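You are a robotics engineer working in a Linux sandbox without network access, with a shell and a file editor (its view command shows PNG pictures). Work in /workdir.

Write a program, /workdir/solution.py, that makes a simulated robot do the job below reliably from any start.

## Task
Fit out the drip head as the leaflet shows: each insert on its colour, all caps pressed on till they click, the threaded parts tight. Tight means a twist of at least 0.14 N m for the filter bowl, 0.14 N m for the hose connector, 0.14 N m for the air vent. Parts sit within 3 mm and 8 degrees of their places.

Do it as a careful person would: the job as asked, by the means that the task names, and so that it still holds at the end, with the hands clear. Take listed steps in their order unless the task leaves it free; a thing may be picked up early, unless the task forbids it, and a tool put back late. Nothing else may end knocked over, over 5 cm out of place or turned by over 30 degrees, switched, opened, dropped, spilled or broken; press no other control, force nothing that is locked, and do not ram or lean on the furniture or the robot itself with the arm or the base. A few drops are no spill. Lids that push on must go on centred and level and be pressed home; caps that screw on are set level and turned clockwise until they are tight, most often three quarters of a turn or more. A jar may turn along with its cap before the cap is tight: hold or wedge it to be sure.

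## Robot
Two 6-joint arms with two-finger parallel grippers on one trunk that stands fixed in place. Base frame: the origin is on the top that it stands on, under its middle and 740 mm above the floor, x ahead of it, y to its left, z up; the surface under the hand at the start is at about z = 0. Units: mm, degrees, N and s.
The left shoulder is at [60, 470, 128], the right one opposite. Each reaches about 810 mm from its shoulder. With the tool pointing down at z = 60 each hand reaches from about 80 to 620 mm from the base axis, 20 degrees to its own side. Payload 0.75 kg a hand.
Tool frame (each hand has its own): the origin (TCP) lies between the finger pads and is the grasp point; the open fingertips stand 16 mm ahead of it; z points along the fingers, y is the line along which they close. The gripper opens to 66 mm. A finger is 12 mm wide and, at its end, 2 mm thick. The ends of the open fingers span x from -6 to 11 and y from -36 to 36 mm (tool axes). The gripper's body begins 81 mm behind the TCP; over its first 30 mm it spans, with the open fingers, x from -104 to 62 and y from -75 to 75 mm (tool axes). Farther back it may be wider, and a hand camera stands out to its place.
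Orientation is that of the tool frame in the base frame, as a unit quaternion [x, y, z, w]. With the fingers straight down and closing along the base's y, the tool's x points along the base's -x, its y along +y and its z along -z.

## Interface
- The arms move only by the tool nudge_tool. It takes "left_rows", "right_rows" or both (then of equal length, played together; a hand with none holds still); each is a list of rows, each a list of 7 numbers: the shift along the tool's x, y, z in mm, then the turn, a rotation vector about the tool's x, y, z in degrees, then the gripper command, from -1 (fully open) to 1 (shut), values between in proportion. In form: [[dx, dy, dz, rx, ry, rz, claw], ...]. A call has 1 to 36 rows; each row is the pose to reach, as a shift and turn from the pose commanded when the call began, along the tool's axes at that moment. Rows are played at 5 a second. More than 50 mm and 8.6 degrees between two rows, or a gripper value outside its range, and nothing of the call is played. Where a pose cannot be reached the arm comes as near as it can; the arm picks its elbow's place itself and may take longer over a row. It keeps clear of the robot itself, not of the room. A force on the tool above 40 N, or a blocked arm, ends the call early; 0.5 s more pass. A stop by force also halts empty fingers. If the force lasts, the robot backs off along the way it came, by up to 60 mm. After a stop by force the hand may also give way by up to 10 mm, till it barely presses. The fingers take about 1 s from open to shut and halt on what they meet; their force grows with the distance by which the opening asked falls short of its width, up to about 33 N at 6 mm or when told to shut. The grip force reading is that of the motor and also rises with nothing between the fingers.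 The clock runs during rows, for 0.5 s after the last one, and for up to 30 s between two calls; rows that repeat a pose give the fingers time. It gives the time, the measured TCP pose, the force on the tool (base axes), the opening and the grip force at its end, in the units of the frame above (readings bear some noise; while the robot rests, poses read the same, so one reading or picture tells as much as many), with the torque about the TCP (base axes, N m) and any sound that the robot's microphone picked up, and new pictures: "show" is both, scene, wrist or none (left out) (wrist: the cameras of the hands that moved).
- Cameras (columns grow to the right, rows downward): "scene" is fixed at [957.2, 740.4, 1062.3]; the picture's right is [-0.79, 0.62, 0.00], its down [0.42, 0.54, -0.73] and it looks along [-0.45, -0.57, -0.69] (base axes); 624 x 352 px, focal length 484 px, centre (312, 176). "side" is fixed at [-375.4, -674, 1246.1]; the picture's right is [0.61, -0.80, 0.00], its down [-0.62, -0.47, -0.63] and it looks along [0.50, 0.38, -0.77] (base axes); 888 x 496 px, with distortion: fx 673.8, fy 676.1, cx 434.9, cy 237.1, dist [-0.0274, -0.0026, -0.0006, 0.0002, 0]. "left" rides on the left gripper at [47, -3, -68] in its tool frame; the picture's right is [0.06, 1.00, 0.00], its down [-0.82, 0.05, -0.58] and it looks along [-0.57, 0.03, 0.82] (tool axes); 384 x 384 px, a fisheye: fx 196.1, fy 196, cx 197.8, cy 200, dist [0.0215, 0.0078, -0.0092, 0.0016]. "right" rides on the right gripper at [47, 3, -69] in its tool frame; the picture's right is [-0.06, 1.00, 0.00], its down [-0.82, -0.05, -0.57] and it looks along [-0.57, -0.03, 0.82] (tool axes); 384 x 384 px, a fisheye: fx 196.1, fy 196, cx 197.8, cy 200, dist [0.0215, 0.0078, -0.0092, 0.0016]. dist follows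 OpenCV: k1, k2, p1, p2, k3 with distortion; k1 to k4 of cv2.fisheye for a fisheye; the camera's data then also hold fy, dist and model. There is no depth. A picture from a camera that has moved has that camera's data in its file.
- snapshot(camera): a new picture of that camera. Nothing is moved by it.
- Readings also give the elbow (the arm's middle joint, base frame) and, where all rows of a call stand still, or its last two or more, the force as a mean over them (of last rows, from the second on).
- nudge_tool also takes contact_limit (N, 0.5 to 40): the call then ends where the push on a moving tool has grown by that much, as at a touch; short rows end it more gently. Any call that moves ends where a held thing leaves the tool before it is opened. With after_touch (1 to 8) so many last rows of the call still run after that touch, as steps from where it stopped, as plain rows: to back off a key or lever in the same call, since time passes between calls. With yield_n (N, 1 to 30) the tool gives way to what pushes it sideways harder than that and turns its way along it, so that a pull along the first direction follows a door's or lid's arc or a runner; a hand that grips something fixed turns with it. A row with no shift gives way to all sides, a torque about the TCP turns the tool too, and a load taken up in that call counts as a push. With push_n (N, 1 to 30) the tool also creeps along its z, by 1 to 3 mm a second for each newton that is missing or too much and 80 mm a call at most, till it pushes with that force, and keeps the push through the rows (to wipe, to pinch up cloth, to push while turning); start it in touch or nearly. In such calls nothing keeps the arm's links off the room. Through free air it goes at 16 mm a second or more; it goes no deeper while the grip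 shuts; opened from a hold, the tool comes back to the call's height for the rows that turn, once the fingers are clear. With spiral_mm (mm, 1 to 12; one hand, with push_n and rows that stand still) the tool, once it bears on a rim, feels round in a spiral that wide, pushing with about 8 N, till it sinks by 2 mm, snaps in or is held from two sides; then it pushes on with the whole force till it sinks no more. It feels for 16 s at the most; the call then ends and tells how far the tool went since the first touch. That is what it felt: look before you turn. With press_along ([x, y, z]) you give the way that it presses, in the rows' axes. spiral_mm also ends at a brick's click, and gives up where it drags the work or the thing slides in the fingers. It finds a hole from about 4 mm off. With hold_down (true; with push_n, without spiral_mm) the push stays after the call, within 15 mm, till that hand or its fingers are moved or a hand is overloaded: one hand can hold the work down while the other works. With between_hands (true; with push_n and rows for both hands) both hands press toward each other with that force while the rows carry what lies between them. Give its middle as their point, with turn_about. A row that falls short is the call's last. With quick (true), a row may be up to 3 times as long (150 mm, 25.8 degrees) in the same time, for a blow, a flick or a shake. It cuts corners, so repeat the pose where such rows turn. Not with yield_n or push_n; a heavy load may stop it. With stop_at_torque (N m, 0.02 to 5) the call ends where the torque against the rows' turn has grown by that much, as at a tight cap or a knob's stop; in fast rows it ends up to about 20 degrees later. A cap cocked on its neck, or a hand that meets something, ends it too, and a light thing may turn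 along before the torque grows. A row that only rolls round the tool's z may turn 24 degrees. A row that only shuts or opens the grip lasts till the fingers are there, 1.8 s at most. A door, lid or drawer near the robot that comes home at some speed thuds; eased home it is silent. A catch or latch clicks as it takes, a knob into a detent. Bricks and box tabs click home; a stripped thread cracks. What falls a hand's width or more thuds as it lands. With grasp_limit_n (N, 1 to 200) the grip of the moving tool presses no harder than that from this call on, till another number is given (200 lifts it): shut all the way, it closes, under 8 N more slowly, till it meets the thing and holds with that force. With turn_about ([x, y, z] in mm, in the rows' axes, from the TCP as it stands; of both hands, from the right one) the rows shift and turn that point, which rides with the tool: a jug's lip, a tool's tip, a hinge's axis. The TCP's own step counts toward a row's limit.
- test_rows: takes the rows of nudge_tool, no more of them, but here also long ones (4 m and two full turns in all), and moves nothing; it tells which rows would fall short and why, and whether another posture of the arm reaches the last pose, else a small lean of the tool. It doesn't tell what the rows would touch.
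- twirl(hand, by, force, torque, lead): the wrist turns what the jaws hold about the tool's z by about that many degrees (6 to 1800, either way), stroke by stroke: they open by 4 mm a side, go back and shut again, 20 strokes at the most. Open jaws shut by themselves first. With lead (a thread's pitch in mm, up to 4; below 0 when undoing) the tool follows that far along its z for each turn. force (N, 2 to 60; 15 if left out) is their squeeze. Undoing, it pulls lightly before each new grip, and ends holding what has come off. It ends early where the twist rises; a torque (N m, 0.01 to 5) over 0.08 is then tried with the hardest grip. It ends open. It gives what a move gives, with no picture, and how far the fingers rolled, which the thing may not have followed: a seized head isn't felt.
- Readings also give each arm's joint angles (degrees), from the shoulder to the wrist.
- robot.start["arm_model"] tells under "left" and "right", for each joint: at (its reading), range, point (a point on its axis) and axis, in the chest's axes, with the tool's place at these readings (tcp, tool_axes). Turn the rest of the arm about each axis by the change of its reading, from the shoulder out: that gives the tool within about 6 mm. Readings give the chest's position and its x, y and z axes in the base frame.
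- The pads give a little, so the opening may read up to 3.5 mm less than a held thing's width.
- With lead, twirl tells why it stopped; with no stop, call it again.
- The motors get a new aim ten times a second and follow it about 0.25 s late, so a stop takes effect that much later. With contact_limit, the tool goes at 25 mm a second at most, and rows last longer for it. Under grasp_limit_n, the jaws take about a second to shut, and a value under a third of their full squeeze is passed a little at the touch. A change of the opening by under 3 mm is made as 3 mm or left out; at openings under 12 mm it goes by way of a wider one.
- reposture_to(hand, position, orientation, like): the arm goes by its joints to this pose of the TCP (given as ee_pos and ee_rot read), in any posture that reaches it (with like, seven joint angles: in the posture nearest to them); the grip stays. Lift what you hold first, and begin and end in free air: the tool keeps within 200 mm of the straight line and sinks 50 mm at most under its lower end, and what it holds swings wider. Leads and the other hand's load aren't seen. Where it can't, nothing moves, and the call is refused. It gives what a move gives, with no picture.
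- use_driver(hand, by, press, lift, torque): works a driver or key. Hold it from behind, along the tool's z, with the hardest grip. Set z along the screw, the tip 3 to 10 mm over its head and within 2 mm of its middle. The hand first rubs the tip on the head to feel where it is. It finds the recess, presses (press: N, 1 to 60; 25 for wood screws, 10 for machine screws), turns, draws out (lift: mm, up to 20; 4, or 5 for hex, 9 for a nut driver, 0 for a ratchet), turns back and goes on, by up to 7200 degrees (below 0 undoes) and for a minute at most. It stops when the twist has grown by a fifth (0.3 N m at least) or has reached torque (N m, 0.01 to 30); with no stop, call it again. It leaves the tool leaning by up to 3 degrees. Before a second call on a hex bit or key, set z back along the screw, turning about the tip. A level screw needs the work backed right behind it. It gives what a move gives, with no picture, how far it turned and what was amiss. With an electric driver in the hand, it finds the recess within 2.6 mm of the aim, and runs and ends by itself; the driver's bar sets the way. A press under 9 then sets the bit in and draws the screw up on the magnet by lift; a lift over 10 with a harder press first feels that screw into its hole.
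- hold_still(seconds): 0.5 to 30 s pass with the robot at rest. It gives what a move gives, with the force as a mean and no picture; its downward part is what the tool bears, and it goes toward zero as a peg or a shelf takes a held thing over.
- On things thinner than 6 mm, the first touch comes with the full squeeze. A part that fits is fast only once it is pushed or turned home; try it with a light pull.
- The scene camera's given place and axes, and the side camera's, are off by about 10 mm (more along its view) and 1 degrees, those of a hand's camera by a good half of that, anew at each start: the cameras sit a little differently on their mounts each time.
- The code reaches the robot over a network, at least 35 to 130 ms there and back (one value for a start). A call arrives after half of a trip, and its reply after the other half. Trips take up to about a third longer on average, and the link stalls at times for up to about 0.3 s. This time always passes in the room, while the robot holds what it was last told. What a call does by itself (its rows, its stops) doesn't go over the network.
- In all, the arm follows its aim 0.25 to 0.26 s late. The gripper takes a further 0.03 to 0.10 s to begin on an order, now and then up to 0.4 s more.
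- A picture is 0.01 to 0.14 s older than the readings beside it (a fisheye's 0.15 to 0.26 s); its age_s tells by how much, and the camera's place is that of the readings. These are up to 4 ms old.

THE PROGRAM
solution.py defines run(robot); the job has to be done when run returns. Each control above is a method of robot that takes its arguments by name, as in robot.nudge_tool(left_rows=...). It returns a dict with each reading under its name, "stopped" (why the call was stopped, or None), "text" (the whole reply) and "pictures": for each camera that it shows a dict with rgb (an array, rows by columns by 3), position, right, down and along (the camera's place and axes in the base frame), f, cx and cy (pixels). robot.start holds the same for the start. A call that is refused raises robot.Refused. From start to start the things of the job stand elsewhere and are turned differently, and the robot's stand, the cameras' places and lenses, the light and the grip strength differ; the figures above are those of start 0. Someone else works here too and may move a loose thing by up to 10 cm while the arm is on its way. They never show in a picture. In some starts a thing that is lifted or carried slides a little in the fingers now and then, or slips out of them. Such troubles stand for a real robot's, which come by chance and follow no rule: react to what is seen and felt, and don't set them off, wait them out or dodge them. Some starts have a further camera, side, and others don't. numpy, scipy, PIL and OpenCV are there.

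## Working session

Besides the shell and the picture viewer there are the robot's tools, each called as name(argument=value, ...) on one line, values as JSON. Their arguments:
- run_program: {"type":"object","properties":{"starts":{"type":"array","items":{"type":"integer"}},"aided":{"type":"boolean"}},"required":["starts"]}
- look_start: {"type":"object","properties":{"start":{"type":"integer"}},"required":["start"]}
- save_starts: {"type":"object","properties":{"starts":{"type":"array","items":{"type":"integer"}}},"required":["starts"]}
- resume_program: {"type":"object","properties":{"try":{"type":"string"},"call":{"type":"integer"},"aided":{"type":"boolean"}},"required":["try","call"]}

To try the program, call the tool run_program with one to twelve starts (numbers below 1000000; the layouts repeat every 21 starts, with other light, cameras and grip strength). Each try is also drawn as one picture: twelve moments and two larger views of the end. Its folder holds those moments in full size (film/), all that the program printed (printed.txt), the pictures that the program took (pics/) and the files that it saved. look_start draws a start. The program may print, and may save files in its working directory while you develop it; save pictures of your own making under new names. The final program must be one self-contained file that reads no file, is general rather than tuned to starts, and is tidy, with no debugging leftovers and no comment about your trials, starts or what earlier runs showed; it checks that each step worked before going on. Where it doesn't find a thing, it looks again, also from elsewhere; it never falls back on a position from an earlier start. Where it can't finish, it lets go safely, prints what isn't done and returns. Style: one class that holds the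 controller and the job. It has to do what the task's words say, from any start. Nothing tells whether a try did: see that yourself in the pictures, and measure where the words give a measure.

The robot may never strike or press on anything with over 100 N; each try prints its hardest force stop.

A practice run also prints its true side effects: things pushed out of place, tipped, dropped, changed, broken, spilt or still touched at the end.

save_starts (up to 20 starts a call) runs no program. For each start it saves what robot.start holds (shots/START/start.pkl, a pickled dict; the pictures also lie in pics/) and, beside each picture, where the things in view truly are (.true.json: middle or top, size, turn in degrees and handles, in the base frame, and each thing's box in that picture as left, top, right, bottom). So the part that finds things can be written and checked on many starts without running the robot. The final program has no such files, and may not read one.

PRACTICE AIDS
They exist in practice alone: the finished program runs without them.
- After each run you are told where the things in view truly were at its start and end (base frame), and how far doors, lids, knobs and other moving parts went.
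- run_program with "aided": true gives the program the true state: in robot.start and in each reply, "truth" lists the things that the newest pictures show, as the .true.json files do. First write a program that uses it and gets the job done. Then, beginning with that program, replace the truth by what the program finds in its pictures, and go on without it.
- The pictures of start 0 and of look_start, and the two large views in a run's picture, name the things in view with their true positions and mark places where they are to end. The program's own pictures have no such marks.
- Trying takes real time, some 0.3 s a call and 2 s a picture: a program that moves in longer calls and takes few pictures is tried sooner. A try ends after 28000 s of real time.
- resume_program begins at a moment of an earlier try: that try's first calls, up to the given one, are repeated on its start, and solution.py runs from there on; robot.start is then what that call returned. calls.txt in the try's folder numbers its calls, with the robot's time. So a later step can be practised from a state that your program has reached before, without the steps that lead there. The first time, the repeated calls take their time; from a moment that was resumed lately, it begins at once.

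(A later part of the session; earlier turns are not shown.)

```bash
cd /workdir; cat src/c_core.py
```

```text
class DripHeadJob:
    """The controller of both arms and the job that they do."""

    class Setback(Exception):
        """A step did not work out; it may be tried again."""

    def __init__(self, robot):
        self.robot = robot
        self.reading = robot.start
        self.arms = {hand: self.new_arm(hand) for hand in HANDS}
        self.head = None
        self.sightings = []
        self.fitted = []
        self.parts = []
        self.upset = set()
        self.wood_seen = np.zeros(MAP_SIZE, bool)
        self.walls = self.table = self.rack = None
        self.cells = np.stack(np.meshgrid(*map(np.arange, (*MAP_SIZE, 1)), indexing="ij"), -1)[:, :, 0] * MAP_CELL + MAP_CORNER
        self.chance = np.random.default_rng(0)
        self.clicks = 0

    def new_arm(self, hand):
        camera = self.reading["pictures"][hand]
        tool = pose(self.reading[hand + "_ee_pos"], Rotation.from_quat(self.reading[hand + "_ee_rot"]).as_matrix())
        seen = pose(camera["position"], turn(rotvec(np.array([camera["right"], camera["down"], camera["along"]]).T)))
        mount = np.linalg.inv(tool) @ seen
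        rays = unproject(camera, np.stack(np.meshgrid(*map(np.arange, camera["rgb"].shape[1::-1])), -1))
        return Record(given_mount=mount, mount=mount, offsets=np.zeros(6), local=np.eye(4),
                      command=pose(tool[:3, 3] + 3.5 * UP, tool[:3, :3]), doubt=0.8,
                      opening=FULL_OPENING, held=None, hold=None, rays=rays, finger_fits=[])

    # ------------------------------------------------------------------ motion

    def call(self, name, **arguments):
        try:
            reply = getattr(self.robot, name)(**arguments)
        except self.robot.Refused as refusal:
            raise self.Setback(f"a call was refused: {refusal}")
        if "left_ee_pos" in reply:
            self.reading = reply
        self.clicks += any(sound in str(reply.get("heard")) for sound in ("snap", "click"))
        return reply

    def joints(self, hand):
        """The joint angles as read, sharpened by the finer reading of the tool's place."""
        coarse = np.delete(np.array(self.reading[hand + "_joint angles"], float), 2) * JOINT_SIGN[hand]
        rates = tool_rates(hand, coarse)
        miss = self.reading[hand + "_ee_pos"] - forward(hand, coarse)[:3, 3]
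        return coarse + rates @ np.linalg.solve(rates.T @ rates + 3 * np.eye(3), miss)

    def width(self, hand):
        return self.reading[hand + "_gripper_width"]

    def tool(self, hand):
        """Where the tool truly is: the calibrated arm, corrected by the last look at the head."""
        arm = self.arms[hand]
        return forward(hand, self.joints(hand) + arm.offsets) @ arm.local

    def send(self, hand, aims, show="none", swing=8.3, **options):
        """Sends rows for the commanded poses, in as many calls as it takes, and keeps track of the last."""
        arm, poses = self.arms[hand], []
        claw = 1 - 2 * arm.opening / FULL_OPENING
        for start, aim in zip([arm.command, *aims], aims):
            poses += self.between(start, aim, 48, swing)
        while poses:
            batch, poses = poses[:36], poses[36:]
            rows = [[*row.tolist(), claw] for row in unstep(np.linalg.inv(arm.command) @ batch).round(4)]
            reply = self.call("nudge_tool", **{hand + "_rows": rows}, show="none" if poses else show, **options)
            arm.command = pose(batch[-1][:3, 3], turn(rotvec(batch[-1][:3, :3])))
            if reply["stopped"] or any("reach" in key for key in reply):
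                arm.command, arm.doubt = forward(hand, self.joints(hand)), 0.7
                break
        return reply

    def play(self, hand, poses, opening=None, rest=0, push=0.0, free=False, **options):
        """Moves through true poses, one a row, leading each joint by its sag and its friction play.

        With push (N, one value or one a row) the joints are led further, by as much as presses straight down that hard.
        Where the tool ends in free air, its miss corrects the record of the commanded pose.
        """
        arm, now = self.arms[hand], self.joints(hand)
        if opening is not None:
            arm.opening = float(np.clip(opening, 0, FULL_OPENING))
        path = inverse(hand, np.array(poses) @ np.linalg.inv(arm.local)) - arm.offsets
        sag, play = slack(now)
        lag, aims = np.clip(inverse(hand, arm.command) + sag - now, -play, play), []
        for change, joints, force in zip(np.diff(path, axis=0, prepend=now[None]), path, np.broadcast_to(push, len(path))):
            sag, play = slack(joints)
            lag = np.clip(lag + change * play / 0.1, -play, play)
            torques = -force * np.degrees(tool_rates(hand, joints, PINCH)[:, 2]) / 1000
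            aims.append(joints - sag + lag + torques / JOINT_STIFFNESS)
        reply = self.send(hand, forward(hand, np.array(aims + aims[-1:] * rest)), **options)
        if free and not reply["stopped"]:
            miss = np.clip(self.joints(hand) - path[-1], -1, 1)
            arm.command, arm.doubt = forward(hand, inverse(hand, arm.command) + arm.doubt * miss), max(0.3, 0.6 * arm.doubt)
        return reply

    def between(self, start, goal, stride, swing=6.5):
        """Poses along the straight way, the start left out."""
        shift, spin = goal[:3, 3] - start[:3, 3], rotvec(goal[:3, :3] @ start[:3, :3].T)
        count = int(max(1, np.ceil(np.linalg.norm(shift) / stride), np.ceil(np.linalg.norm(spin) / swing)))
        return [pose(start[:3, 3] + k / count * shift, turn(k / count * spin) @ start[:3, :3]) for k in range(1, count + 1)]

    def go(self, hand, *goals, stride=38.0, opening=None, look=False):
        """Moves through the goals in free air; gives the view from the last one if asked to look."""
        poses = [self.tool(hand)]
        for goal in goals:
            poses += self.between(poses[-1], goal, stride)
        return self.follow(hand, poses[1:], opening, look)

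    def follow(self, hand, poses, opening=None, look=False):
        """Plays poses in free air, and backs off if it meets something."""
        options = {"show": "wrist", "rest": 1} if look else {}
        poses, reached = [self.tool(hand), *poses], 1
        for _ in range(3):
            reply = self.play(hand, poses[reached:], opening, free=True, **options)
            stop = reply["stopped"] or ""
            reached = np.linalg.norm(unstep(np.linalg.inv(self.tool(hand)) @ poses), axis=1).argmin()
            if not ("left the tool" in stop and not self.arms[hand].held or "force" in stop and stretch(hand, poses[reached])):
                break
        if stop:
            if "left the tool" not in stop:
                self.play(hand, poses[max(0, reached - 2):reached + 1][::-1])
            raise self.Setback(f"the {hand} hand was stopped: {stop}")
        if np.linalg.norm(self.tool(hand)[:3, 3] - poses[-1][:3, 3]) > 30:
            raise self.Setback(f"the {hand} hand fell short of its goal")
        if look:
            return self.view(hand, reply) if hand in reply["pictures"] else self.snap(hand)

    def sweep(self, hand, start, goal):
        """Poses along the joints' even way between two poses, without the sag of that way."""
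        joints = inverse(hand, np.array([start, goal]))
        for count in range(1, 200):
            share = np.linspace(0, 1, count + 1)
            poses = forward(hand, joints[0] + share[:, None] * (joints[1] - joints[0]))
            poses[:, 2, 3] = np.maximum(poses[:, 2, 3], np.interp(share, (0, 1), (start[2, 3], goal[2, 3])))
            strides = unstep(np.linalg.inv(poses[:-1]) @ poses[1:])
            if np.linalg.norm(strides[:, :3], axis=1).max() < 36 and np.linalg.norm(strides[:, 3:], axis=1).max() < 7:
                break
        return [*poses[1:-1], goal]

    def raised(self, hand, low, height):
        """The pose above this one at the height, or as near to that as the arm reaches."""
        ladder = shifted(low, np.linspace(max(0, height - low[2, 3]), 0, 20)[:, None] * UP)
        reached = (joint_margin(hand, ladder) > 3) & ((stretch(hand, ladder) < 6) | (ladder[:, 2, 3] < low[2, 3] + 70))
        return ladder[reached.argmax()] if reached.any() else low

    def travel(self, hand, goal, opening=None, look=False):
        """Moves up, over all things and down to the goal, drawing the arm in where the way is narrow."""
        arm, start = self.arms[hand], self.tool(hand)
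        height = max([66] + [c[4] for c in self.head_solids()]) + 40 + (GRIPS[arm.held.kind][0] if arm.held else 0)
        ways = []
        if np.linalg.norm((goal - start)[:2, 3]) < 15 and np.linalg.norm(rotvec(goal[:3, :3] @ start[:3, :3].T)) < 12:
            return self.go(hand, goal, stride=20, opening=opening, look=look)
        for higher, nearer in ((0, 0), (0, 60), (60, 0), (60, 130), (130, 130)):
            above_start, above_goal = (self.raised(hand, end, height + higher) for end in (start, goal))
            over = self.sweep(hand, above_start, above_goal)
            if nearer:
                via = over[(len(over) - 1) // 2]
                via = shifted(via, nearer * unit((SHOULDER[hand] - via[:3, 3]) * (1, 1, 0)))
                if joint_margin(hand, via) < 0:
                    continue
                over = self.sweep(hand, above_start, via) + self.sweep(hand, via, above_goal)
            up = self.between(start, above_start, 30) if above_start[2, 3] > start[2, 3] + 8 else []
            down = self.between(above_goal, goal, 25) if above_goal[2, 3] > goal[2, 3] else []
            room = self.clearance(np.array(over), arm.opening, arm.held, carried=arm.hold).min()
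            ways.append((room + 3 * min(0, joint_margin(hand, np.array(over)).min()), up + over + down))
            if ways[-1][0] > 15:
                break
        return self.follow(hand, max(ways, key=lambda way: way[0])[1], opening, look)

    def roll(self, hand, degrees, swing, rest=0, **options):
        """Turns the wrist alone, clockwise as seen from behind the hand, by this swing a row."""
        count = int(np.ceil(abs(degrees) / swing))
        angles = np.r_[np.arange(1, count + 1) / count, np.ones(rest)] * degrees
        return self.send(hand, spun(self.arms[hand].command, angles), swing=24, **options)

    def grip(self, hand, opening, rest=0, **options):
        arm = self.arms[hand]
        arm.opening = float(np.clip(opening, 0, FULL_OPENING))
        return self.send(hand, np.array([arm.command] * (1 + rest)), **options)

    # ------------------------------------------------------------------ pictures

    def snap(self, hand):
        return self.view(hand, self.call("snapshot", camera=hand))

    def view(self, hand, reply):
        """A hand camera's picture, balanced on the table's wood, with the arm's state at that time."""
        arm, lens = self.arms[hand], reply["pictures"][hand]
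        image = cv2.GaussianBlur(lens["rgb"].astype(np.float32), (0, 0), 0.5)
        view = Record(hand=hand, lens=lens, image=image, joints=self.joints(hand), width=self.width(hand),
                      camera=self.tool(hand) @ arm.mount)
        view.free = view.beyond_hand = self.past_the_hand(view)
        if arm.held:
            view.free = view.free * ~grown(silhouette(view, self.tool(hand) @ arm.hold, SHAPES[arm.held.kind]), 6)
        red, green, blue = image[view.free > 0].T
        woody = (red > 1.1 * green) & (red < 1.6 * green) & (green > 1.15 * blue) & (green < 2.4 * blue) & (red > 90)
        if woody.sum() > 500:
            image *= (WOOD / np.median(image[view.free > 0][woody], 0)).astype(np.float32)
        view.tints = tints(image)
        return view

    def past_the_hand(self, view):
        """1 where the picture shows something other than the lens's rim or the gripper."""
        arm = self.arms[view.hand]
        shade = ((arm.rays[..., 2] < 0.47) | (arm.rays @ arm.mount[2, :3] < 0.1)).astype(np.uint8)
        for side in (-1, 1):
            for corners in FINGER_SHADE:
                rim = np.concatenate(np.linspace(corners, np.roll(corners, -1, 0), 8, endpoint=False, axis=1))
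                rim = (rim + (0, view.width / 2, 0)) * (1, side, 1)
                cv2.fillPoly(shade, [project(view.lens, carry(np.linalg.inv(arm.mount), rim)).round().astype(np.int32)], 1)
        shade[[0, -1]] = shade[:, [0, -1]] = 1
        return 1 - cv2.dilate(shade, np.ones((5, 5), np.uint8)).astype(np.float32)

    # ------------------------------------------------------------------ calibration

    def measure_mount(self, view):
        """Finds where the camera sits on its hand from the outlines of the empty fingers."""
        arm = self.arms[view.hand]
        points = np.vstack([np.linspace(a, b, n) for a, b, n in FINGER_EDGES]) + (0, view.width / 2, 0)
        tangents = np.vstack([np.tile(unit(np.subtract(b, a)), (n, 1)) for a, b, n in FINGER_EDGES])
        points, tangents = np.vstack([points, points * (1, -1, 1)]), np.vstack([tangents, tangents * (-1, 1, -1)])

        def edges(body, _=None):
            return (points, *image_normals(view.lens, body, points, tangents), np.full((len(points), 3), 60.0))

        origin = pose(arm.given_mount[:3, 3])
        guesses = np.stack(np.meshgrid(*(np.arange(-n, n + 1, 3.0) for n in (15, 12, 21))), -1).reshape(-1, 3)
        pixels = project(view.lens, (points - origin[:3, 3] - guesses[:, None]) @ arm.given_mount[:3, :3])
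        across, light = 4 * edges(np.linalg.inv(arm.given_mount))[2], np.log(view.image.mean(2) + 30)
        support = np.clip(sample(light, pixels + across) - sample(light, pixels - across), -0.7, 0.7).sum(1)
        guess = shifted(arm.given_mount, guesses[support.argmax()])
        fit = track(view, np.linalg.inv(guess), edges, (6, 6, 6, 0.6, 0.6, 0.6), (6, 4, 3, 2, 2), origin)
        if fit.share < 0.5:
            return False
        arm.finger_fits.append((np.linalg.inv(fit.pose), origin, self.weights(fit.information, 0.15, 0.2)))
        if len(arm.finger_fits) == 1:
            arm.mount = arm.finger_fits[0][0]
        return True

    @staticmethod
    def weights(information, shift, swing):
        """Whitens the misses of a fitted pose, allowing for this much error of the model as well."""
        spread = np.linalg.inv(information + 1e-4 * np.eye(6)) + np.diag([shift ** 2] * 3 + [swing ** 2] * 3)
        return np.linalg.cholesky(np.linalg.inv(spread)).T

    def head_solids(self):
        return HEAD_CYLINDERS + [c for part in self.fitted for c in placed(SHAPES[part.kind], *part.seat)]

    def head_edges(self, view, body):
        cylinders = self.head_solids()
        eye, axes = np.linalg.inv(body)[:3, 3], body[:3, :3]
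        points, tangents, owners = edge_points(eye, HEAD_CYLINDERS, HEAD_BOXES[:2])
        on_box = owners >= len(HEAD_CYLINDERS)
        owners = owners + on_box * (len(cylinders) - len(HEAD_CYLINDERS))
        pixels, normals = image_normals(view.lens, body, points, tangents)
        keep = sample(view.free, pixels) > 0.99
        points, pixels, normals, owners, on_box = (a[keep] for a in (points, pixels, normals, owners, on_box))
        paints = np.array([COLOURS[c[5]] for c in cylinders] + [COLOURS["grey"]] * len(HEAD_BOXES) + [COLOURS["board"]])
        hits = [cast(eye, unproject(view.lens, pixels + s * normals) @ axes, cylinders, HEAD_BOXES) for s in (-2.2, -0.6, 0.6, 2.2)]
        colours = [paints[index] * np.where(end, 1, 0.72)[:, None] for _, index, end in hits]
        distance = np.linalg.norm(points - eye, axis=1)
        seen = (((hits[1][1] == owners) | (hits[2][1] == owners)) & (np.minimum(hits[1][0], hits[2][0]) > distance - 7)
                & np.all([(h[1] < len(HEAD_CYLINDERS)) | (h[1] >= len(cylinders)) for h in hits], 0))
        plain = np.all(colours[0] == colours[1], 1) & np.all(colours[2] == colours[3], 1)
        contrasts = colours[3] - colours[0]
        size = np.linalg.norm(contrasts, axis=1)
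        keep = seen & np.where(on_box, size > 80, plain & (size > 28))
        return points[keep], pixels[keep], normals[keep], contrasts[keep]

    def sight_head(self, view, rough=False, head=None):
        """Measures the camera's pose against the head; what the arm's model lacks becomes its local correction."""
        arm = self.arms[view.hand]
        modelled = forward(view.hand, view.joints + arm.offsets)
        body = np.linalg.inv(modelled @ arm.mount) @ (self.head if head is None else head)
        spread, reaches = ((12, 12, 12, 4, 4, 4), (10, 8, 6, 4, 3, 2, 2)) if rough else ((2, 2, 2, 0.5, 0.5, 0.5), (5, 3, 2))
        fit = track(view, body, lambda b, _: self.head_edges(view, b), spread, reaches, np.linalg.inv(body))
        if fit.count < 50 or fit.share < 0.45:
            return None
        view.camera = self.head @ np.linalg.inv(fit.pose)
        arm.local = np.linalg.inv(modelled) @ view.camera @ np.linalg.inv(arm.mount)
        return Record(hand=view.hand, joints=view.joints, head=fit.pose, weights=self.weights(fit.information, 0.6, 0.2),
                      count=fit.count, share=fit.share)

    def calibrate(self):
        """Solves for the head's place, the joint offsets and the cameras' mounts from all sightings."""
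        def unpack(x):
            return pose((x[0], x[1], 0), axis_turn(2, x[2])), dict(zip(HANDS, x[3:].reshape(2, 12)))

        def mount(hand, errors):
            given = self.arms[hand].given_mount
            return pose(given[:3, 3] + errors[6:9], turn(errors[9:]) @ given[:3, :3])

        def misses(x):
            head, errors = unpack(x)
            out = []
            for hand, arm in self.arms.items():
                out.append(errors[hand] / (1.1, 0.6, 0.6, 2.5, 2, 2.5, 6, 6, 9, 0.5, 0.5, 0.5))
                for measured, origin, weights in arm.finger_fits:
                    out.append(weights @ unstep(np.linalg.inv(origin) @ measured @ np.linalg.inv(mount(hand, errors[hand])) @ origin))
                own = [s for s in self.sightings if s.hand == hand]
                if own:
                    cameras = forward(hand, np.array([s.joints for s in own]) + errors[hand][:6]) @ mount(hand, errors[hand])
                    gaps = unstep(np.linalg.inv(cameras) @ head @ np.linalg.inv([s.head for s in own]))
                    out.append(np.einsum("nij,nj->ni", [s.weights for s in own], gaps).ravel())
            return np.concatenate(out)

        start = [*self.head[:2, 3], rotvec(self.head[:3, :3])[2]]
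        for arm in self.arms.values():
            start += [*arm.offsets, *(arm.mount - arm.given_mount)[:3, 3], *rotvec(arm.mount[:3, :3] @ arm.given_mount[:3, :3].T)]
        self.head, errors = unpack(least_squares(misses, start, loss="soft_l1", f_scale=2, max_nfev=12).x)
        for hand, arm in self.arms.items():
            arm.offsets, arm.mount, arm.local = errors[hand][:6], mount(hand, errors[hand]), np.eye(4)

    def spot_head(self, view):
        """The head's rough pose, from its pattern of coloured rings; None if it is not in view."""
        grid = level_grid(view, 39, 3.0, 150)
        maps = {c: cv2.GaussianBlur(sample(view.tints[c] * view.free, pixels_of(view, grid)), (0, 0), 2.5)
                for c in (*INSERTS, "grey")}
        marks = ([(x, y, np.minimum(maps[c], 0.2) + 0.2 * maps[c]) for x, y, c in OUTLETS if c in INSERTS]
                 + [(0, y, np.minimum(maps["grey"], 0.2)) for y in (-50, 0, 50)])
        support, head = best_placement(grid, marks, range(0, 360, 4))
        return head if support > 1.1 else None
```

```bash
cd /workdir; cat src/d_survey.py src/e_parts.py
```

```text
    # ------------------------------------------------------------------ finding the head

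    def overlook(self, hand, point, distance, swing=0.0, pitch=0.0):
        """The tool pose whose camera has this point in the middle of its free field."""
        axes = hand_axes(bearing(hand, point) + swing, pitch)
        return pose(np.asarray(point, float) - distance * axes[:, 2] - axes @ self.arms[hand].given_mount[:3, 3], axes)

    def park(self, hand):
        goal = pose((300, np.sign(SHOULDER[hand][1]) * 440, 230), hand_axes(0))
        if np.linalg.norm((self.tool(hand) - goal)[:3, 3]) > 40:
            self.travel(hand, goal)

    def find_head(self):
        """Looks over the table till the head is found, first roughly and then by its edges."""
        for hand, x, y in (("right", 320, -110), ("left", 320, 90), ("right", 300, -260), ("left", 300, 260),
                           ("right", 200, -110), ("left", 200, 110)):
            point, swing = (x, y, 39), -bearing(hand, (x, y)) / 2
            for distance in (230, 200, 180):
                view = self.look_at(hand, point, distance, swing)
                self.head = view and self.spot_head(view)
                if self.head is None:
                    break
                centred = np.linalg.norm(self.head[:2, 3] - point[:2]) < 50
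                sighting = self.sight_head(view, rough=True) if centred else None
                if sighting:
                    self.sightings.append(sighting)
                    self.calibrate()
                    return
                point = carry(self.head, (0, 0, 39))
        raise self.Setback("the drip head was not found")

    def reachable_overlook(self, hand, point, distance, swing=0.0, pitch=0.0):
        """The same, with less swing and another pitch as far as the reach calls for it."""
        goals = [self.overlook(hand, point, distance, swing * share, pitch + more) for share, mores in
                 ((1, (0, 6, -6, 12)), (0.6, (6, -6, 12, -12, 20)), (0.3, (12, 20, 28)), (0, (-12, -20, 20, 28, 36, 44)))
                 for more in mores]
        return next((goal for goal in goals if joint_margin(hand, goal) > 8 and not stretch(hand, goal)), None)

    def look_at(self, hand, point, distance, swing=0.0, pitch=0.0):
        """The view of a point from above; None if this hand can't get there safely."""
        goal = self.reachable_overlook(hand, point, distance, swing, pitch)
        if goal is None or self.clearance(goal[None], FULL_OPENING)[0] < 10:
            return None
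        try:
            self.park(HANDS[hand == "left"])
            return self.travel(hand, goal, FULL_OPENING, look=True)
        except self.Setback:
            return None

    def calibrate_arm(self, hand):
        """Sights the head from several postures."""
        side = np.sign(SHOULDER[hand][1])
        for y, distance, swing, pitch in ((10, 200, 30, 0), (40, 150, 60, 0), (0, 150, 85, 10), (30, 170, 10, 25),
                                          (50, 140, -15, 0), (30, 160, -55, 5), (60, 190, 30, -8)):
            point = carry(self.head, (0, side * y + 50 * (side > 0), 39))
            view = self.look_at(hand, point, distance, side * swing, pitch)
            if view:
                self.measure_mount(view)
                self.learn_from(view)
        if sum(s.hand == hand for s in self.sightings) < 4:
            raise self.Setback(f"the {hand} hand could not be calibrated on the drip head")

    def learn_from(self, view):
        known = sum(s.hand == view.hand for s in self.sightings)
        sighting = self.sight_head(view, rough=known < 3)
        if sighting is None and known < 3 and (spotted := self.spot_head(view)) is not None:
            sighting = self.sight_head(view, rough=True, head=spotted)
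        if sighting:
            self.sightings.append(sighting)
            self.calibrate()

    # ------------------------------------------------------------------ finding the parts

    def head_masks(self, view):
        """The pixels of the head's coloured rings and fitted parts, and those of the whole head."""
        rings, whole = np.zeros((2, *view.free.shape), bool)
        for x, y, *cylinder in self.head_solids():
            mask = whole if cylinder[3] in ("grey", "thread") else rings
            mask |= silhouette(view, self.head @ pose((x, y, 0)), [cylinder])
        for corners in HEAD_BOXES:
            whole |= shadow(view, carry(self.head, np.stack(np.meshgrid(*np.transpose(corners)), -1).reshape(-1, 3)))
        return grown(rings, 3), grown(rings | whole, 4)

    def boxes(self):
        """The flat-topped things on the table, each with the frame in which it is given."""
        return ([(self.head, box) for box in (*HEAD_BOXES, BOARD) if self.head is not None]
                + [(self.rack, RACK_PLATE)] * (self.rack is not None))

    def floor_at(self, spot):
        """The height of what lies under this spot."""
        return max([0.0] + [box[1][2] for frame, box in self.boxes() if box_gap(frame, box, (*spot[:2], 0)) < 0])

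    def spot_rack(self, view):
        """Notes the rack's pose if the view shows its pattern of dark holes in wooden collars."""
        grid = level_grid(view, 22, 2.0, 120)
        pixels = pixels_of(view, grid)
        light = cv2.GaussianBlur(np.log(sample(view.image[..., 1], pixels) + 20), (0, 0), 0.6)
        wooden = sample(view.tints["wood"] * view.free, pixels)
        ring = [(round(4.4 * np.cos(a)), round(4.4 * np.sin(a))) for a in np.arange(8) * np.pi / 4]
        holes = np.min([np.roll(light, at, (0, 1)) * np.roll(wooden, at, (0, 1)) for at in ring], 0) - light
        holes = cv2.dilate(np.clip(holes / 0.25, 0, 1), np.ones((2, 2), np.uint8)) + 0.1 * np.clip(holes, 0, 1)
        support, rack = best_placement(grid, [(x, y, holes) for x, y, *_ in RACK_COLLARS], range(0, 180, 2))
        if support > 4.6:
            self.rack = rack

    def survey(self, hand, turned=0):
        """Looks over this hand's side of the table and round the head."""
        side = np.sign(SHOULDER[hand][1])
        points = [SHOULDER[hand] * (1, 1, 0) + reach * axis_turn(2, -side * (angle + turned))[:, 0] for angle, reach in
                  ((28, 450), (4, 450), (2, 290), (4, 165), (50, 160), (92, 200), (86, 400), (64, 420), (55, 290), (28, 300))]
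        points += [carry(self.head, (105, y, 0)) for y in ((-110, 0) if side < 0 else (220, 100))]
        for point in points:
            view = self.look_at(hand, point, 240 - turned, side * turned)
            if view:
                self.take_stock(view)

    def take_stock(self, view):
        """Adds what a view shows to the list of loose parts and to the map; gives the parts that it showed."""
        self.spot_rack(view)
        rings, head = self.head_masks(view)
        eye, shown = view.camera[:3, 3], []
        for seen in self.spot_parts(view, rings, head):
            gaps = [np.linalg.norm((middle(seen) - middle(part))[:2]) / (1 if part.kind == seen.kind else 0.6)
                    for part in self.parts]
            weight = seen.score ** 2 * (200 / seen.distance) ** 2 * ((eye - middle(seen))[2] / seen.distance) ** 3
            if gaps and min(gaps) < 22:
                part = self.parts[int(np.argmin(gaps))]
            else:
                part = Record(kind=seen.kind, votes=0.0, quality=0.0, failures=0, examined=False)
                self.parts.append(part)
            if part.kind != seen.kind:
                part.votes -= weight
                if part.votes > 0:
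                    continue
                part.kind, part.votes, part.quality, part.examined = seen.kind, 0.0, 0.0, False
            part.votes = min(part.votes + weight, 1.5)
            if (weight > 0.2 and min(gaps) > 8) if part.examined else weight > 0.7 * part.quality:
                part.pose, part.quality, part.examined = seen.pose, weight, False
            shown.append(part)
        plain = (view.free > 0) & ~head
        for part in self.parts:
            area = silhouette(view, part.pose, SHAPES[part.kind])
            ray = middle(part) - eye
            if (not among(part, shown) and angle_between(ray, -UP) < 45 and area.any()
                    and plain[grown(area, 3)].all() and view.tints["wood"][area].mean() > 0.8):
                part.votes -= 0.6 * (200 / np.linalg.norm(ray)) ** 2
        self.parts = [part for part in self.parts if part.votes > 0]
        self.map_table(view)
        return shown

    def map_table(self, view):
        wood = cv2.erode((view.tints["wood"] * view.free).astype(np.float32), np.ones((3, 3), np.uint8))
        self.wood_seen |= ((sample(wood, pixels_of(view, self.cells)) > 0.9)
                           & (angle_between(self.cells - view.camera[:3, 3], -UP) < 58))

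    def raise_walls(self):
        """Takes all that is not the table's top for a wall: a leaning one ahead, like the leaflet, an upright one beside."""
        cells = self.cells
        table = self.wood_seen | (box_gap(self.head, BOARD, cells) < 10)
        for x, y, radius in ([(*c[:2], c[2] + 35) for c in STANDS]
                             + [(*middle(p)[:2], GRIPS[p.kind][1] / 2 + 10) for p in self.parts if p.votes > 0.3]):
            table |= np.hypot(cells[..., 0] - x, cells[..., 1] - y) < radius
        table = cv2.morphologyEx(table.astype(np.uint8), cv2.MORPH_OPEN, np.ones((7, 7), np.uint8))
        labels = cv2.connectedComponents(table, connectivity=4)[1]
        table = labels == labels[tuple(((self.head[:3, 3] - MAP_CORNER) / MAP_CELL).astype(int)[:2])]
        wall = cv2.morphologyEx((~table & (cells[..., 0] > 60)).astype(np.uint8), cv2.MORPH_OPEN, np.ones((13, 13), np.uint8))
        inside, outside = (cv2.distanceTransform(m, cv2.DIST_L2, 5) * MAP_CELL for m in (wall, 1 - wall))
        self.walls, self.table = outside - inside, table

    def spot_parts(self, view, rings, head):
        """The loose parts that this view shows, each with the resting pose that best explains its patch of colour."""
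        red, grey, found = view.tints["red"] & ~rings, view.tints["grey"] & ~head & ~grown(view.tints["blue"], 2), []
        free = view.free > 0
        for patch in self.patches(view, red | grey, head):
            if 0.1 < red[patch].mean() < 0.5 and (part := self.explain(view, patch, ("screen",), (90,))) and part.score > 0.55:
                found.append(part)
                free &= ~grown(patch, 3)
        for tint, kinds in KINDS_BY_TINT.items():
            for patch in self.patches(view, free & (grey if tint == "grey" else view.tints[tint] & ~rings), head):
                if tint == "grey":
                    light = view.image[..., 1]
                    dark = np.percentile(light[patch], 40) < 0.72 * np.median(light[grown(patch, 9) & ~patch])
                    kinds = ("blank", "bowl") if dark else ("cap",)
                if (part := self.explain(view, patch, kinds)) and part.score > 0.5:
                    found.append(part)
        return found

    @staticmethod
    def patches(view, mask, head):
        """The mask's patches that are wholly in view and have the table's wood round them."""
        hidden = grown(view.free == 0, 1)
        mask = cv2.morphologyEx((mask & (view.free > 0)).astype(np.uint8), cv2.MORPH_OPEN, np.ones((3, 3), np.uint8))
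        for contour in cv2.findContours(mask, cv2.RETR_EXTERNAL, cv2.CHAIN_APPROX_NONE)[0]:
            patch = cv2.drawContours(np.zeros_like(mask), [contour], 0, 1, -1) > 0
            if 20 < patch.sum() < 30000 and not (patch & hidden).any():
                around = grown(patch, 6) & ~grown(patch, 3) & ~head & ~hidden
                if not around.any() or view.tints["wood"][around].mean() > 0.45:
                    yield patch

    def explain(self, view, patch, kinds, tips=(0, 90)):
        """The part and resting pose whose outline overlaps the patch best."""
        centre, area, best = np.argwhere(patch).mean(0)[::-1], patch.sum(), None
        rough = on_level(view, centre, 15)
        if np.linalg.norm(rough - view.camera[:3, 3]) > 450 or angle_between(rough - view.camera[:3, 3], -UP) > 52:
            return None
        for kind in kinds:
            guesses = [(0, 0, shapes[kind]) for shapes in (SHAPES, TINTED) if kind in shapes and 0 in tips]
            for tip, heading, shape in guesses + [(90, heading, SHAPES[kind]) for heading in headings(kind, 15)]:
                spot = rough
                for _ in range(3):
                    body = resting(kind, spot, self.floor_at(spot), tip, heading)
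                    tinted = carry(body, balance(shape) * UP)
                    spot = spot + on_level(view, centre, tinted[2]) - tinted
                drawn = silhouette(view, body, shape)
                common = np.count_nonzero(drawn & patch)
                score = common / (np.count_nonzero(drawn) + area - common) - (0.1 if kind in INSERTS else 0.13) * (tip > 0)
                if best is None or score > best.score:
                    best = Record(kind=kind, pose=body, score=score, distance=np.linalg.norm(spot - view.camera[:3, 3]))
        return best

    def sight_part(self, view, kind, body, spread, reaches, axes, least=0.4):
        """Fits a part's outline in the picture, from a pose in the base frame; None if it is not there.

        The spread is how far that pose may be off, along and about the given axes.
        """
        solids = placed(SHAPES[kind])
        colours = np.array([c[5] for c in solids] + ["none"])

        def edges(body, reach):
            eye = np.linalg.inv(body)[:3, 3]
            points, tangents, _ = edge_points(eye, solids, spacing=1.3)
            pixels, normals = image_normals(view.lens, body, points, tangents)
            sides = [cast(eye, unproject(view.lens, pixels + s * normals) @ body[:3, :3], solids) for s in (0.3, -0.3)]
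            contrasts = np.subtract(*(sample(view.image, pixels + s * (reach + 0.5) * normals) for s in (1, -1)))
            keep = ((colours[sides[0][1]] != colours[sides[1][1]]) & (sample(view.beyond_hand, pixels) > 0.99)
                    & (np.abs(np.sum(unit(points - eye) * tangents, 1)) < 0.985))
            return points[keep], pixels[keep], normals[keep], contrasts[keep]

        pivot = pose((0, 0, GRIPS[kind][0]), body[:3, :3].T @ axes)
        fit = track(view, np.linalg.inv(view.camera) @ body, edges, spread, reaches, pivot)
        fit.pose = view.camera @ fit.pose
        return fit if fit.count >= 15 and fit.share > least else None
```

```bash
cd /workdir; cat src/f_plan.py src/h_job.py
```

```text
    # ------------------------------------------------------------------ planning

    def clearance(self, tools, opening, ignored=None, carried=None):
        """For each tool pose, the room between the hand (with what it carries) and the nearest obstacle."""
        points, room = hand_points(opening)
        if carried is not None:
            points, room = np.vstack([points, carried[:3, 3]]), np.r_[room, GRIPS[ignored.kind][1] / 2]
        points = np.einsum("nij,pj->npi", tools[:, :3, :3], points) + tools[:, None, :3, 3]
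        solids = list(STANDS)
        for part in self.parts:
            if part is not ignored:
                length, radius = SHAPES[part.kind][-1][2], max(c[0] for c in SHAPES[part.kind])
                if tip_of(part.pose) != 90:
                    solids.append((*middle(part)[:2], radius, 0, max(part.pose[2, 3], carry(part.pose, length * UP)[2])))
                else:
                    solids += [(x, y, radius + 1, 0, z + radius) for x, y, z in carry(part.pose, np.outer((0.1, 0.5, 0.9), length * UP))]
        gaps = [points[..., 2] + 5 * (room == 0)]
        if self.head is not None:
            solids += [(*carry(self.head, (x, y, 0))[:2], radius, 0, z1) for x, y, radius, _, z1, _ in self.head_solids()]
        if self.rack is not None:
            solids += [(*carry(self.rack, (x, y, 0))[:2], *rest) for x, y, *rest in RACK_COLLARS]
        gaps += [box_gap(frame, box, points) for frame, box in self.boxes()]
        if self.walls is not None:
            cells = np.clip((points - MAP_CORNER)[..., :2] / MAP_CELL, 0, np.subtract(MAP_SIZE, 1))
            lean = np.radians(np.where(np.abs(points[..., 1]) < SHOULDER["left"][1], 25, 0))
            gaps.append(sample(self.walls, cells[..., ::-1]) * np.cos(lean) + points[..., 2] * np.sin(lean) - 5)
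        low, high = points.min((0, 1)), points.max((0, 1))
        for x, y, radius, _, top in solids:
            if np.all(np.maximum(low - (x, y, top), (x, y, 0) - high) < (radius + 60, radius + 60, 60)):
                beside, above = np.hypot(points[..., 0] - x, points[..., 1] - y) - radius, points[..., 2] - top
                gaps.append(np.where((beside > 0) & (above > 0), np.hypot(beside, above), np.maximum(beside, above)))
        return (np.min(gaps, 0) - room).min(1)

    def best_tool(self, hand, part, bodies, hold, opening):
        """The cost, pose and room of the best tool that has the part, at one of these poses, in this hold."""
        tools = np.concatenate([spun(body, np.arange(0, 360, 10.0)) for body in bodies]) @ np.linalg.inv(hold)
        tools = tools[(np.abs(tools[:, 2, 1]) < 0.12) & (tools[:, 2, 2] < -0.45)]
        margin = np.minimum(joint_margin(hand, tools), joint_margin(hand, shifted(tools, 55 * UP)))
        tools, margin = tools[margin > 4], margin[margin > 4]
        if not len(tools):
            return np.inf, None, None
        joints, room = inverse(hand, tools), self.clearance(tools, opening, part)
        cost = (np.where(room < -2, np.inf, 0.25 * np.maximum(8 - room, 0) ** 2) + 0.01 * np.maximum(25 - margin, 0) ** 2
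                + 0.015 * stretch(hand, shifted(tools, 55 * UP)) ** 2 + np.abs(joints[:, 5]) / 120 + np.abs(joints[:, 3]) / 40
                + 1.5 * part.failures * self.chance.random(len(tools)))
        return cost.min(), tools[cost.argmin()], room[cost.argmin()]

    def ways_to_take(self, part, start, slants):
        """For each hand and slant, the best way to take the part from this pose."""
        kind, bodies, ways = part.kind, [start], []
        length, (height, width) = SHAPES[kind][-1][2], GRIPS[kind]
        if kind in REVERSIBLE:
            bodies.append(start @ pose(length * UP, axis_turn(1, 180)))
        for hand in HANDS:
            for slant in slants:
                options = []
                for higher, spare, extra in ((0, 16, 0), (0, 9, 2), (min(5, length - height - 3), 9, 5)):
                    hold = nominal_hold(kind, slant, height + higher if abs(slant) < 65 else max(length - height, length / 3))
                    cost, tool, room = self.best_tool(hand, part, bodies, hold, width + spare)
                    options.append(Record(cost=cost + extra + abs(abs(slant) - abs(slants[0])) / 12, hand=hand, hold=hold,
                                          pick=tool, room=room, opening=width + spare))
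                    if cost < 4 or tool is None:
                        break
                ways.append(min(options, key=lambda way: way.cost))
        return [way for way in ways if way.cost < np.inf]

    def moves_to(self, part, ways, goal):
        """The best of these ways to put the part at the goal, as a list of one move or none."""
        moves = []
        for way in sorted(ways, key=lambda way: way.cost):
            if not moves or way.cost < moves[0].cost:
                cost, tool, _ = self.best_tool(way.hand, part, [goal], way.hold, GRIPS[part.kind][1] + 8)
                if way.cost + cost < (moves[0].cost if moves else np.inf):
                    moves = [Record(**{**vars(way), "cost": way.cost + cost, "goal": goal, "body": tool @ way.hold})]
        return moves

    def first_moves(self, part, start, seat, spots, relays):
        """The first moves of chains that take a part from a pose to its seat, by way of free spots if need be."""
        tip, moves = tip_of(start), []
        if tip == 0:
            moves = self.moves_to(part, self.ways_to_take(part, start, (0,) if part.kind in THREADED else SLANTS[0, 0]), seat)
        for next_tip in (0, 90)[:relays]:
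            if (tip, next_tip) not in SLANTS or any(move.cost < 15 + tip / 5 for move in moves):
                continue
            ways = self.ways_to_take(part, start, SLANTS[tip, next_tip])
            for spot in spots:
                for heading in range(0, 360, 60 if next_tip else 360):
                    for move in self.moves_to(part, ways, resting(part.kind, spot, 0, next_tip, heading)):
                        later = self.first_moves(part, move.goal, seat, [spot], next_tip // 90)
                        move.cost += 6 + min([other.cost for other in later], default=np.inf)
                        moves += [move] if move.cost < np.inf else []
                if len(moves) > 4:
                    break
        return moves

    def plan(self, part, seat):
        moves = self.first_moves(part, part.pose, seat, self.free_spots(part, seat), 2)
        if not moves:
            raise self.Setback(f"there is no safe way to move the {part.kind} part")
        return min(moves, key=lambda move: move.cost)

    def stroke(self, hand, body, hold, width):
        """The longest free clockwise turn of the hand round a threaded part: the part's pose at its start, and its angle."""
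        bodies = spun(body, np.arange(0, 360, 5.0))
        bodies = bodies[np.argsort(inverse(hand, bodies @ np.linalg.inv(hold))[:, 5])]
        tools = bodies @ np.linalg.inv(hold)
        room = np.where(joint_margin(hand, tools) > 0, self.clearance(tools, width + 9), -np.inf)
        runs = np.flatnonzero(np.diff(np.r_[0, room > min(5, room.max() - 4), 0])).reshape(-1, 2)
        if not len(runs):
            raise self.Setback(f"the {hand} hand has no room to turn")
        first, end = runs[np.diff(runs).argmax()]
        return bodies[first], 5.0 * max(1, end - first - 1)

    def free_spots(self, part, seat, count=30):
        """Roomy spots on the table, the handiest first."""
        taken = ~self.table | np.any([box_gap(frame, box, self.cells) < 0 for frame, box in self.boxes()], 0)
        for x, y, radius in [c[:3] for c in STANDS] + [(*middle(p)[:2], 20) for p in self.parts if p is not part]:
            taken |= np.hypot(self.cells[..., 0] - x, self.cells[..., 1] - y) < radius
        room = cv2.distanceTransform((~taken).astype(np.uint8), cv2.DIST_L2, 5) * MAP_CELL
        detour = sum(np.linalg.norm(self.cells - end, axis=-1) for end in (middle(part), seat[:3, 3]))
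        merit, spots = np.where(room > 40, np.minimum(room, 80) - detour / 12, -np.inf), []
        while len(spots) < count and merit.max() > -np.inf:
            spots.append(self.cells[np.unravel_index(merit.argmax(), MAP_SIZE)])
            merit[np.linalg.norm(self.cells - spots[-1], axis=-1) < 60] = -np.inf
        return spots

    # ------------------------------------------------------------------ the job

    def get_ready(self):
        for hand in HANDS:
            self.measure_mount(self.view(hand, self.robot.start))
        self.find_head()
        for hand in HANDS:
            self.calibrate_arm(hand)
        for hand in HANDS[::-1]:
            self.survey(hand)
        self.raise_walls()

    def loose(self, kind):
        return [part for part in self.parts if part.kind == kind and self.on_table(part)]

    @staticmethod
    def doubtful(part):
        return not part.examined and (part.quality < 0.25 or tip_of(part.pose) > 0)

    def choose(self, kind):
        """The loose part of this kind that is surest to be there, looked at again if that is in doubt."""
        for turned in (12, -12, 24, None):
            for part in sorted(self.loose(kind), key=lambda part: part.failures / 3 - min(part.votes, 0.6) + tip_of(part.pose) / 300):
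                if self.doubtful(part) and among(part, self.parts):
                    part.quality = 0.0
                    view = self.inspect(middle(part), 170)
                    if not (view and self.examine(view, part) or part.quality):
                        self.parts = [other for other in self.parts if other is not part]
                if among(part, self.parts) and part.kind == kind:
                    return part
            if turned is not None:
                for hand in HANDS[::-1]:
                    self.survey(hand, turned)
        raise self.Setback(f"no {kind} part was found")

    def search(self, kind, spot):
        """Looks round the spot where a part fell, till as many of its kind are known as are still to be fitted."""
        wanted = sum(step[0] == kind for step in STEPS[len(self.fitted):])
        for reach, heading in [(0, 0)] + [(140, heading) for heading in (0, 120, 240, 60, 180, 300)]:
            self.inspect(spot + reach * axis_turn(2, heading)[:, 0], 230)
            if sum(part.votes > 0.2 for part in self.loose(kind)) >= wanted:
                return

    def on_table(self, part):
        cell = np.clip((middle(part) - MAP_CORNER)[:2] / MAP_CELL, 0, np.subtract(MAP_SIZE, 1)).round().astype(int)
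        return grown(self.table, 5)[tuple(cell)]

    def seated(self, view, kind, seat):
        """Whether the view shows an insert or the screen standing at its seat."""
        top = SHAPES[kind][-1]
        return self.tinted_share(view, kind, seat, [(top[0] - 1, max(top[1], 23), top[2] - 1, top[3])]) > 0.6

    def fit(self, kind, spot):
        """Brings one part to its seat on the head."""
        seat, part, trouble = self.head @ pose((*spot, HOME[kind])), None, None
        for _ in range(20):
            try:
                if trouble:
                    self.recover(trouble, part)
                    trouble = None
                if not among(part, self.parts) or part.kind != kind or self.doubtful(part) or part.failures > 2:
                    part = self.choose(kind)
                move = self.plan(part, seat)
                self.pick(part, move)
                if move.goal is not seat:
                    self.set_down(move.hand, move.body)
                    continue
                view = self.install(move.hand, move.body)
                if kind in REVERSIBLE and not self.seated(view, kind, seat):
                    raise self.Setback(f"the {kind} part is not at its seat")
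                self.fitted.append(Record(kind=kind, seat=(*spot, HOME[kind])))
                return
            except self.Setback as setback:
                trouble = setback
        raise self.Setback(f"the {kind} part could not be fitted ({trouble})")

    def recover(self, setback, part):
        """Frees and lifts the hands after a setback, and looks for what they may have lost."""
        if part:
            part.failures += 1
        for hand, arm in self.arms.items():
            tool, held = self.tool(hand), arm.held
            if held and self.width(hand) < 4:
                arm.held = arm.hold = None
            if tool[2, 3] < 110:
                self.go(hand, self.raised(hand, tool, max(tool[2, 3] + 40, 100)), stride=10)
            if arm.held:
                self.put_aside(hand)
            elif held:
                self.upset.add(held.kind)
                self.search(held.kind, tool[:3, 3] * (1, 1, 0))

    def put_aside(self, hand):
        """Stands or lays what the hand holds on the nearest free spot."""
        arm = self.arms[hand]
        part, way = arm.held, Record(cost=0.0, hand=hand, hold=arm.hold)
        part.pose = self.tool(hand) @ arm.hold
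        for tip in (0, 90):
            for spot in self.free_spots(part, part.pose):
                for heading in range(0, 360, 60 if tip else 360):
                    for move in self.moves_to(part, [way], resting(part.kind, spot, 0, tip, heading)):
                        return self.set_down(hand, move.body)
        raise self.Setback(f"there is no place to put the {part.kind} part down")

    def run(self):
        try:
            self.get_ready()
            for kind, spot in STEPS:
                self.fit(kind, spot)
        except self.Setback as setback:
            print(f"Stopped: {setback}.")
            print("Not fitted:", ", ".join(kind for kind, _ in STEPS[len(self.fitted):]))
        for hand in HANDS:
            self.park(hand)
```

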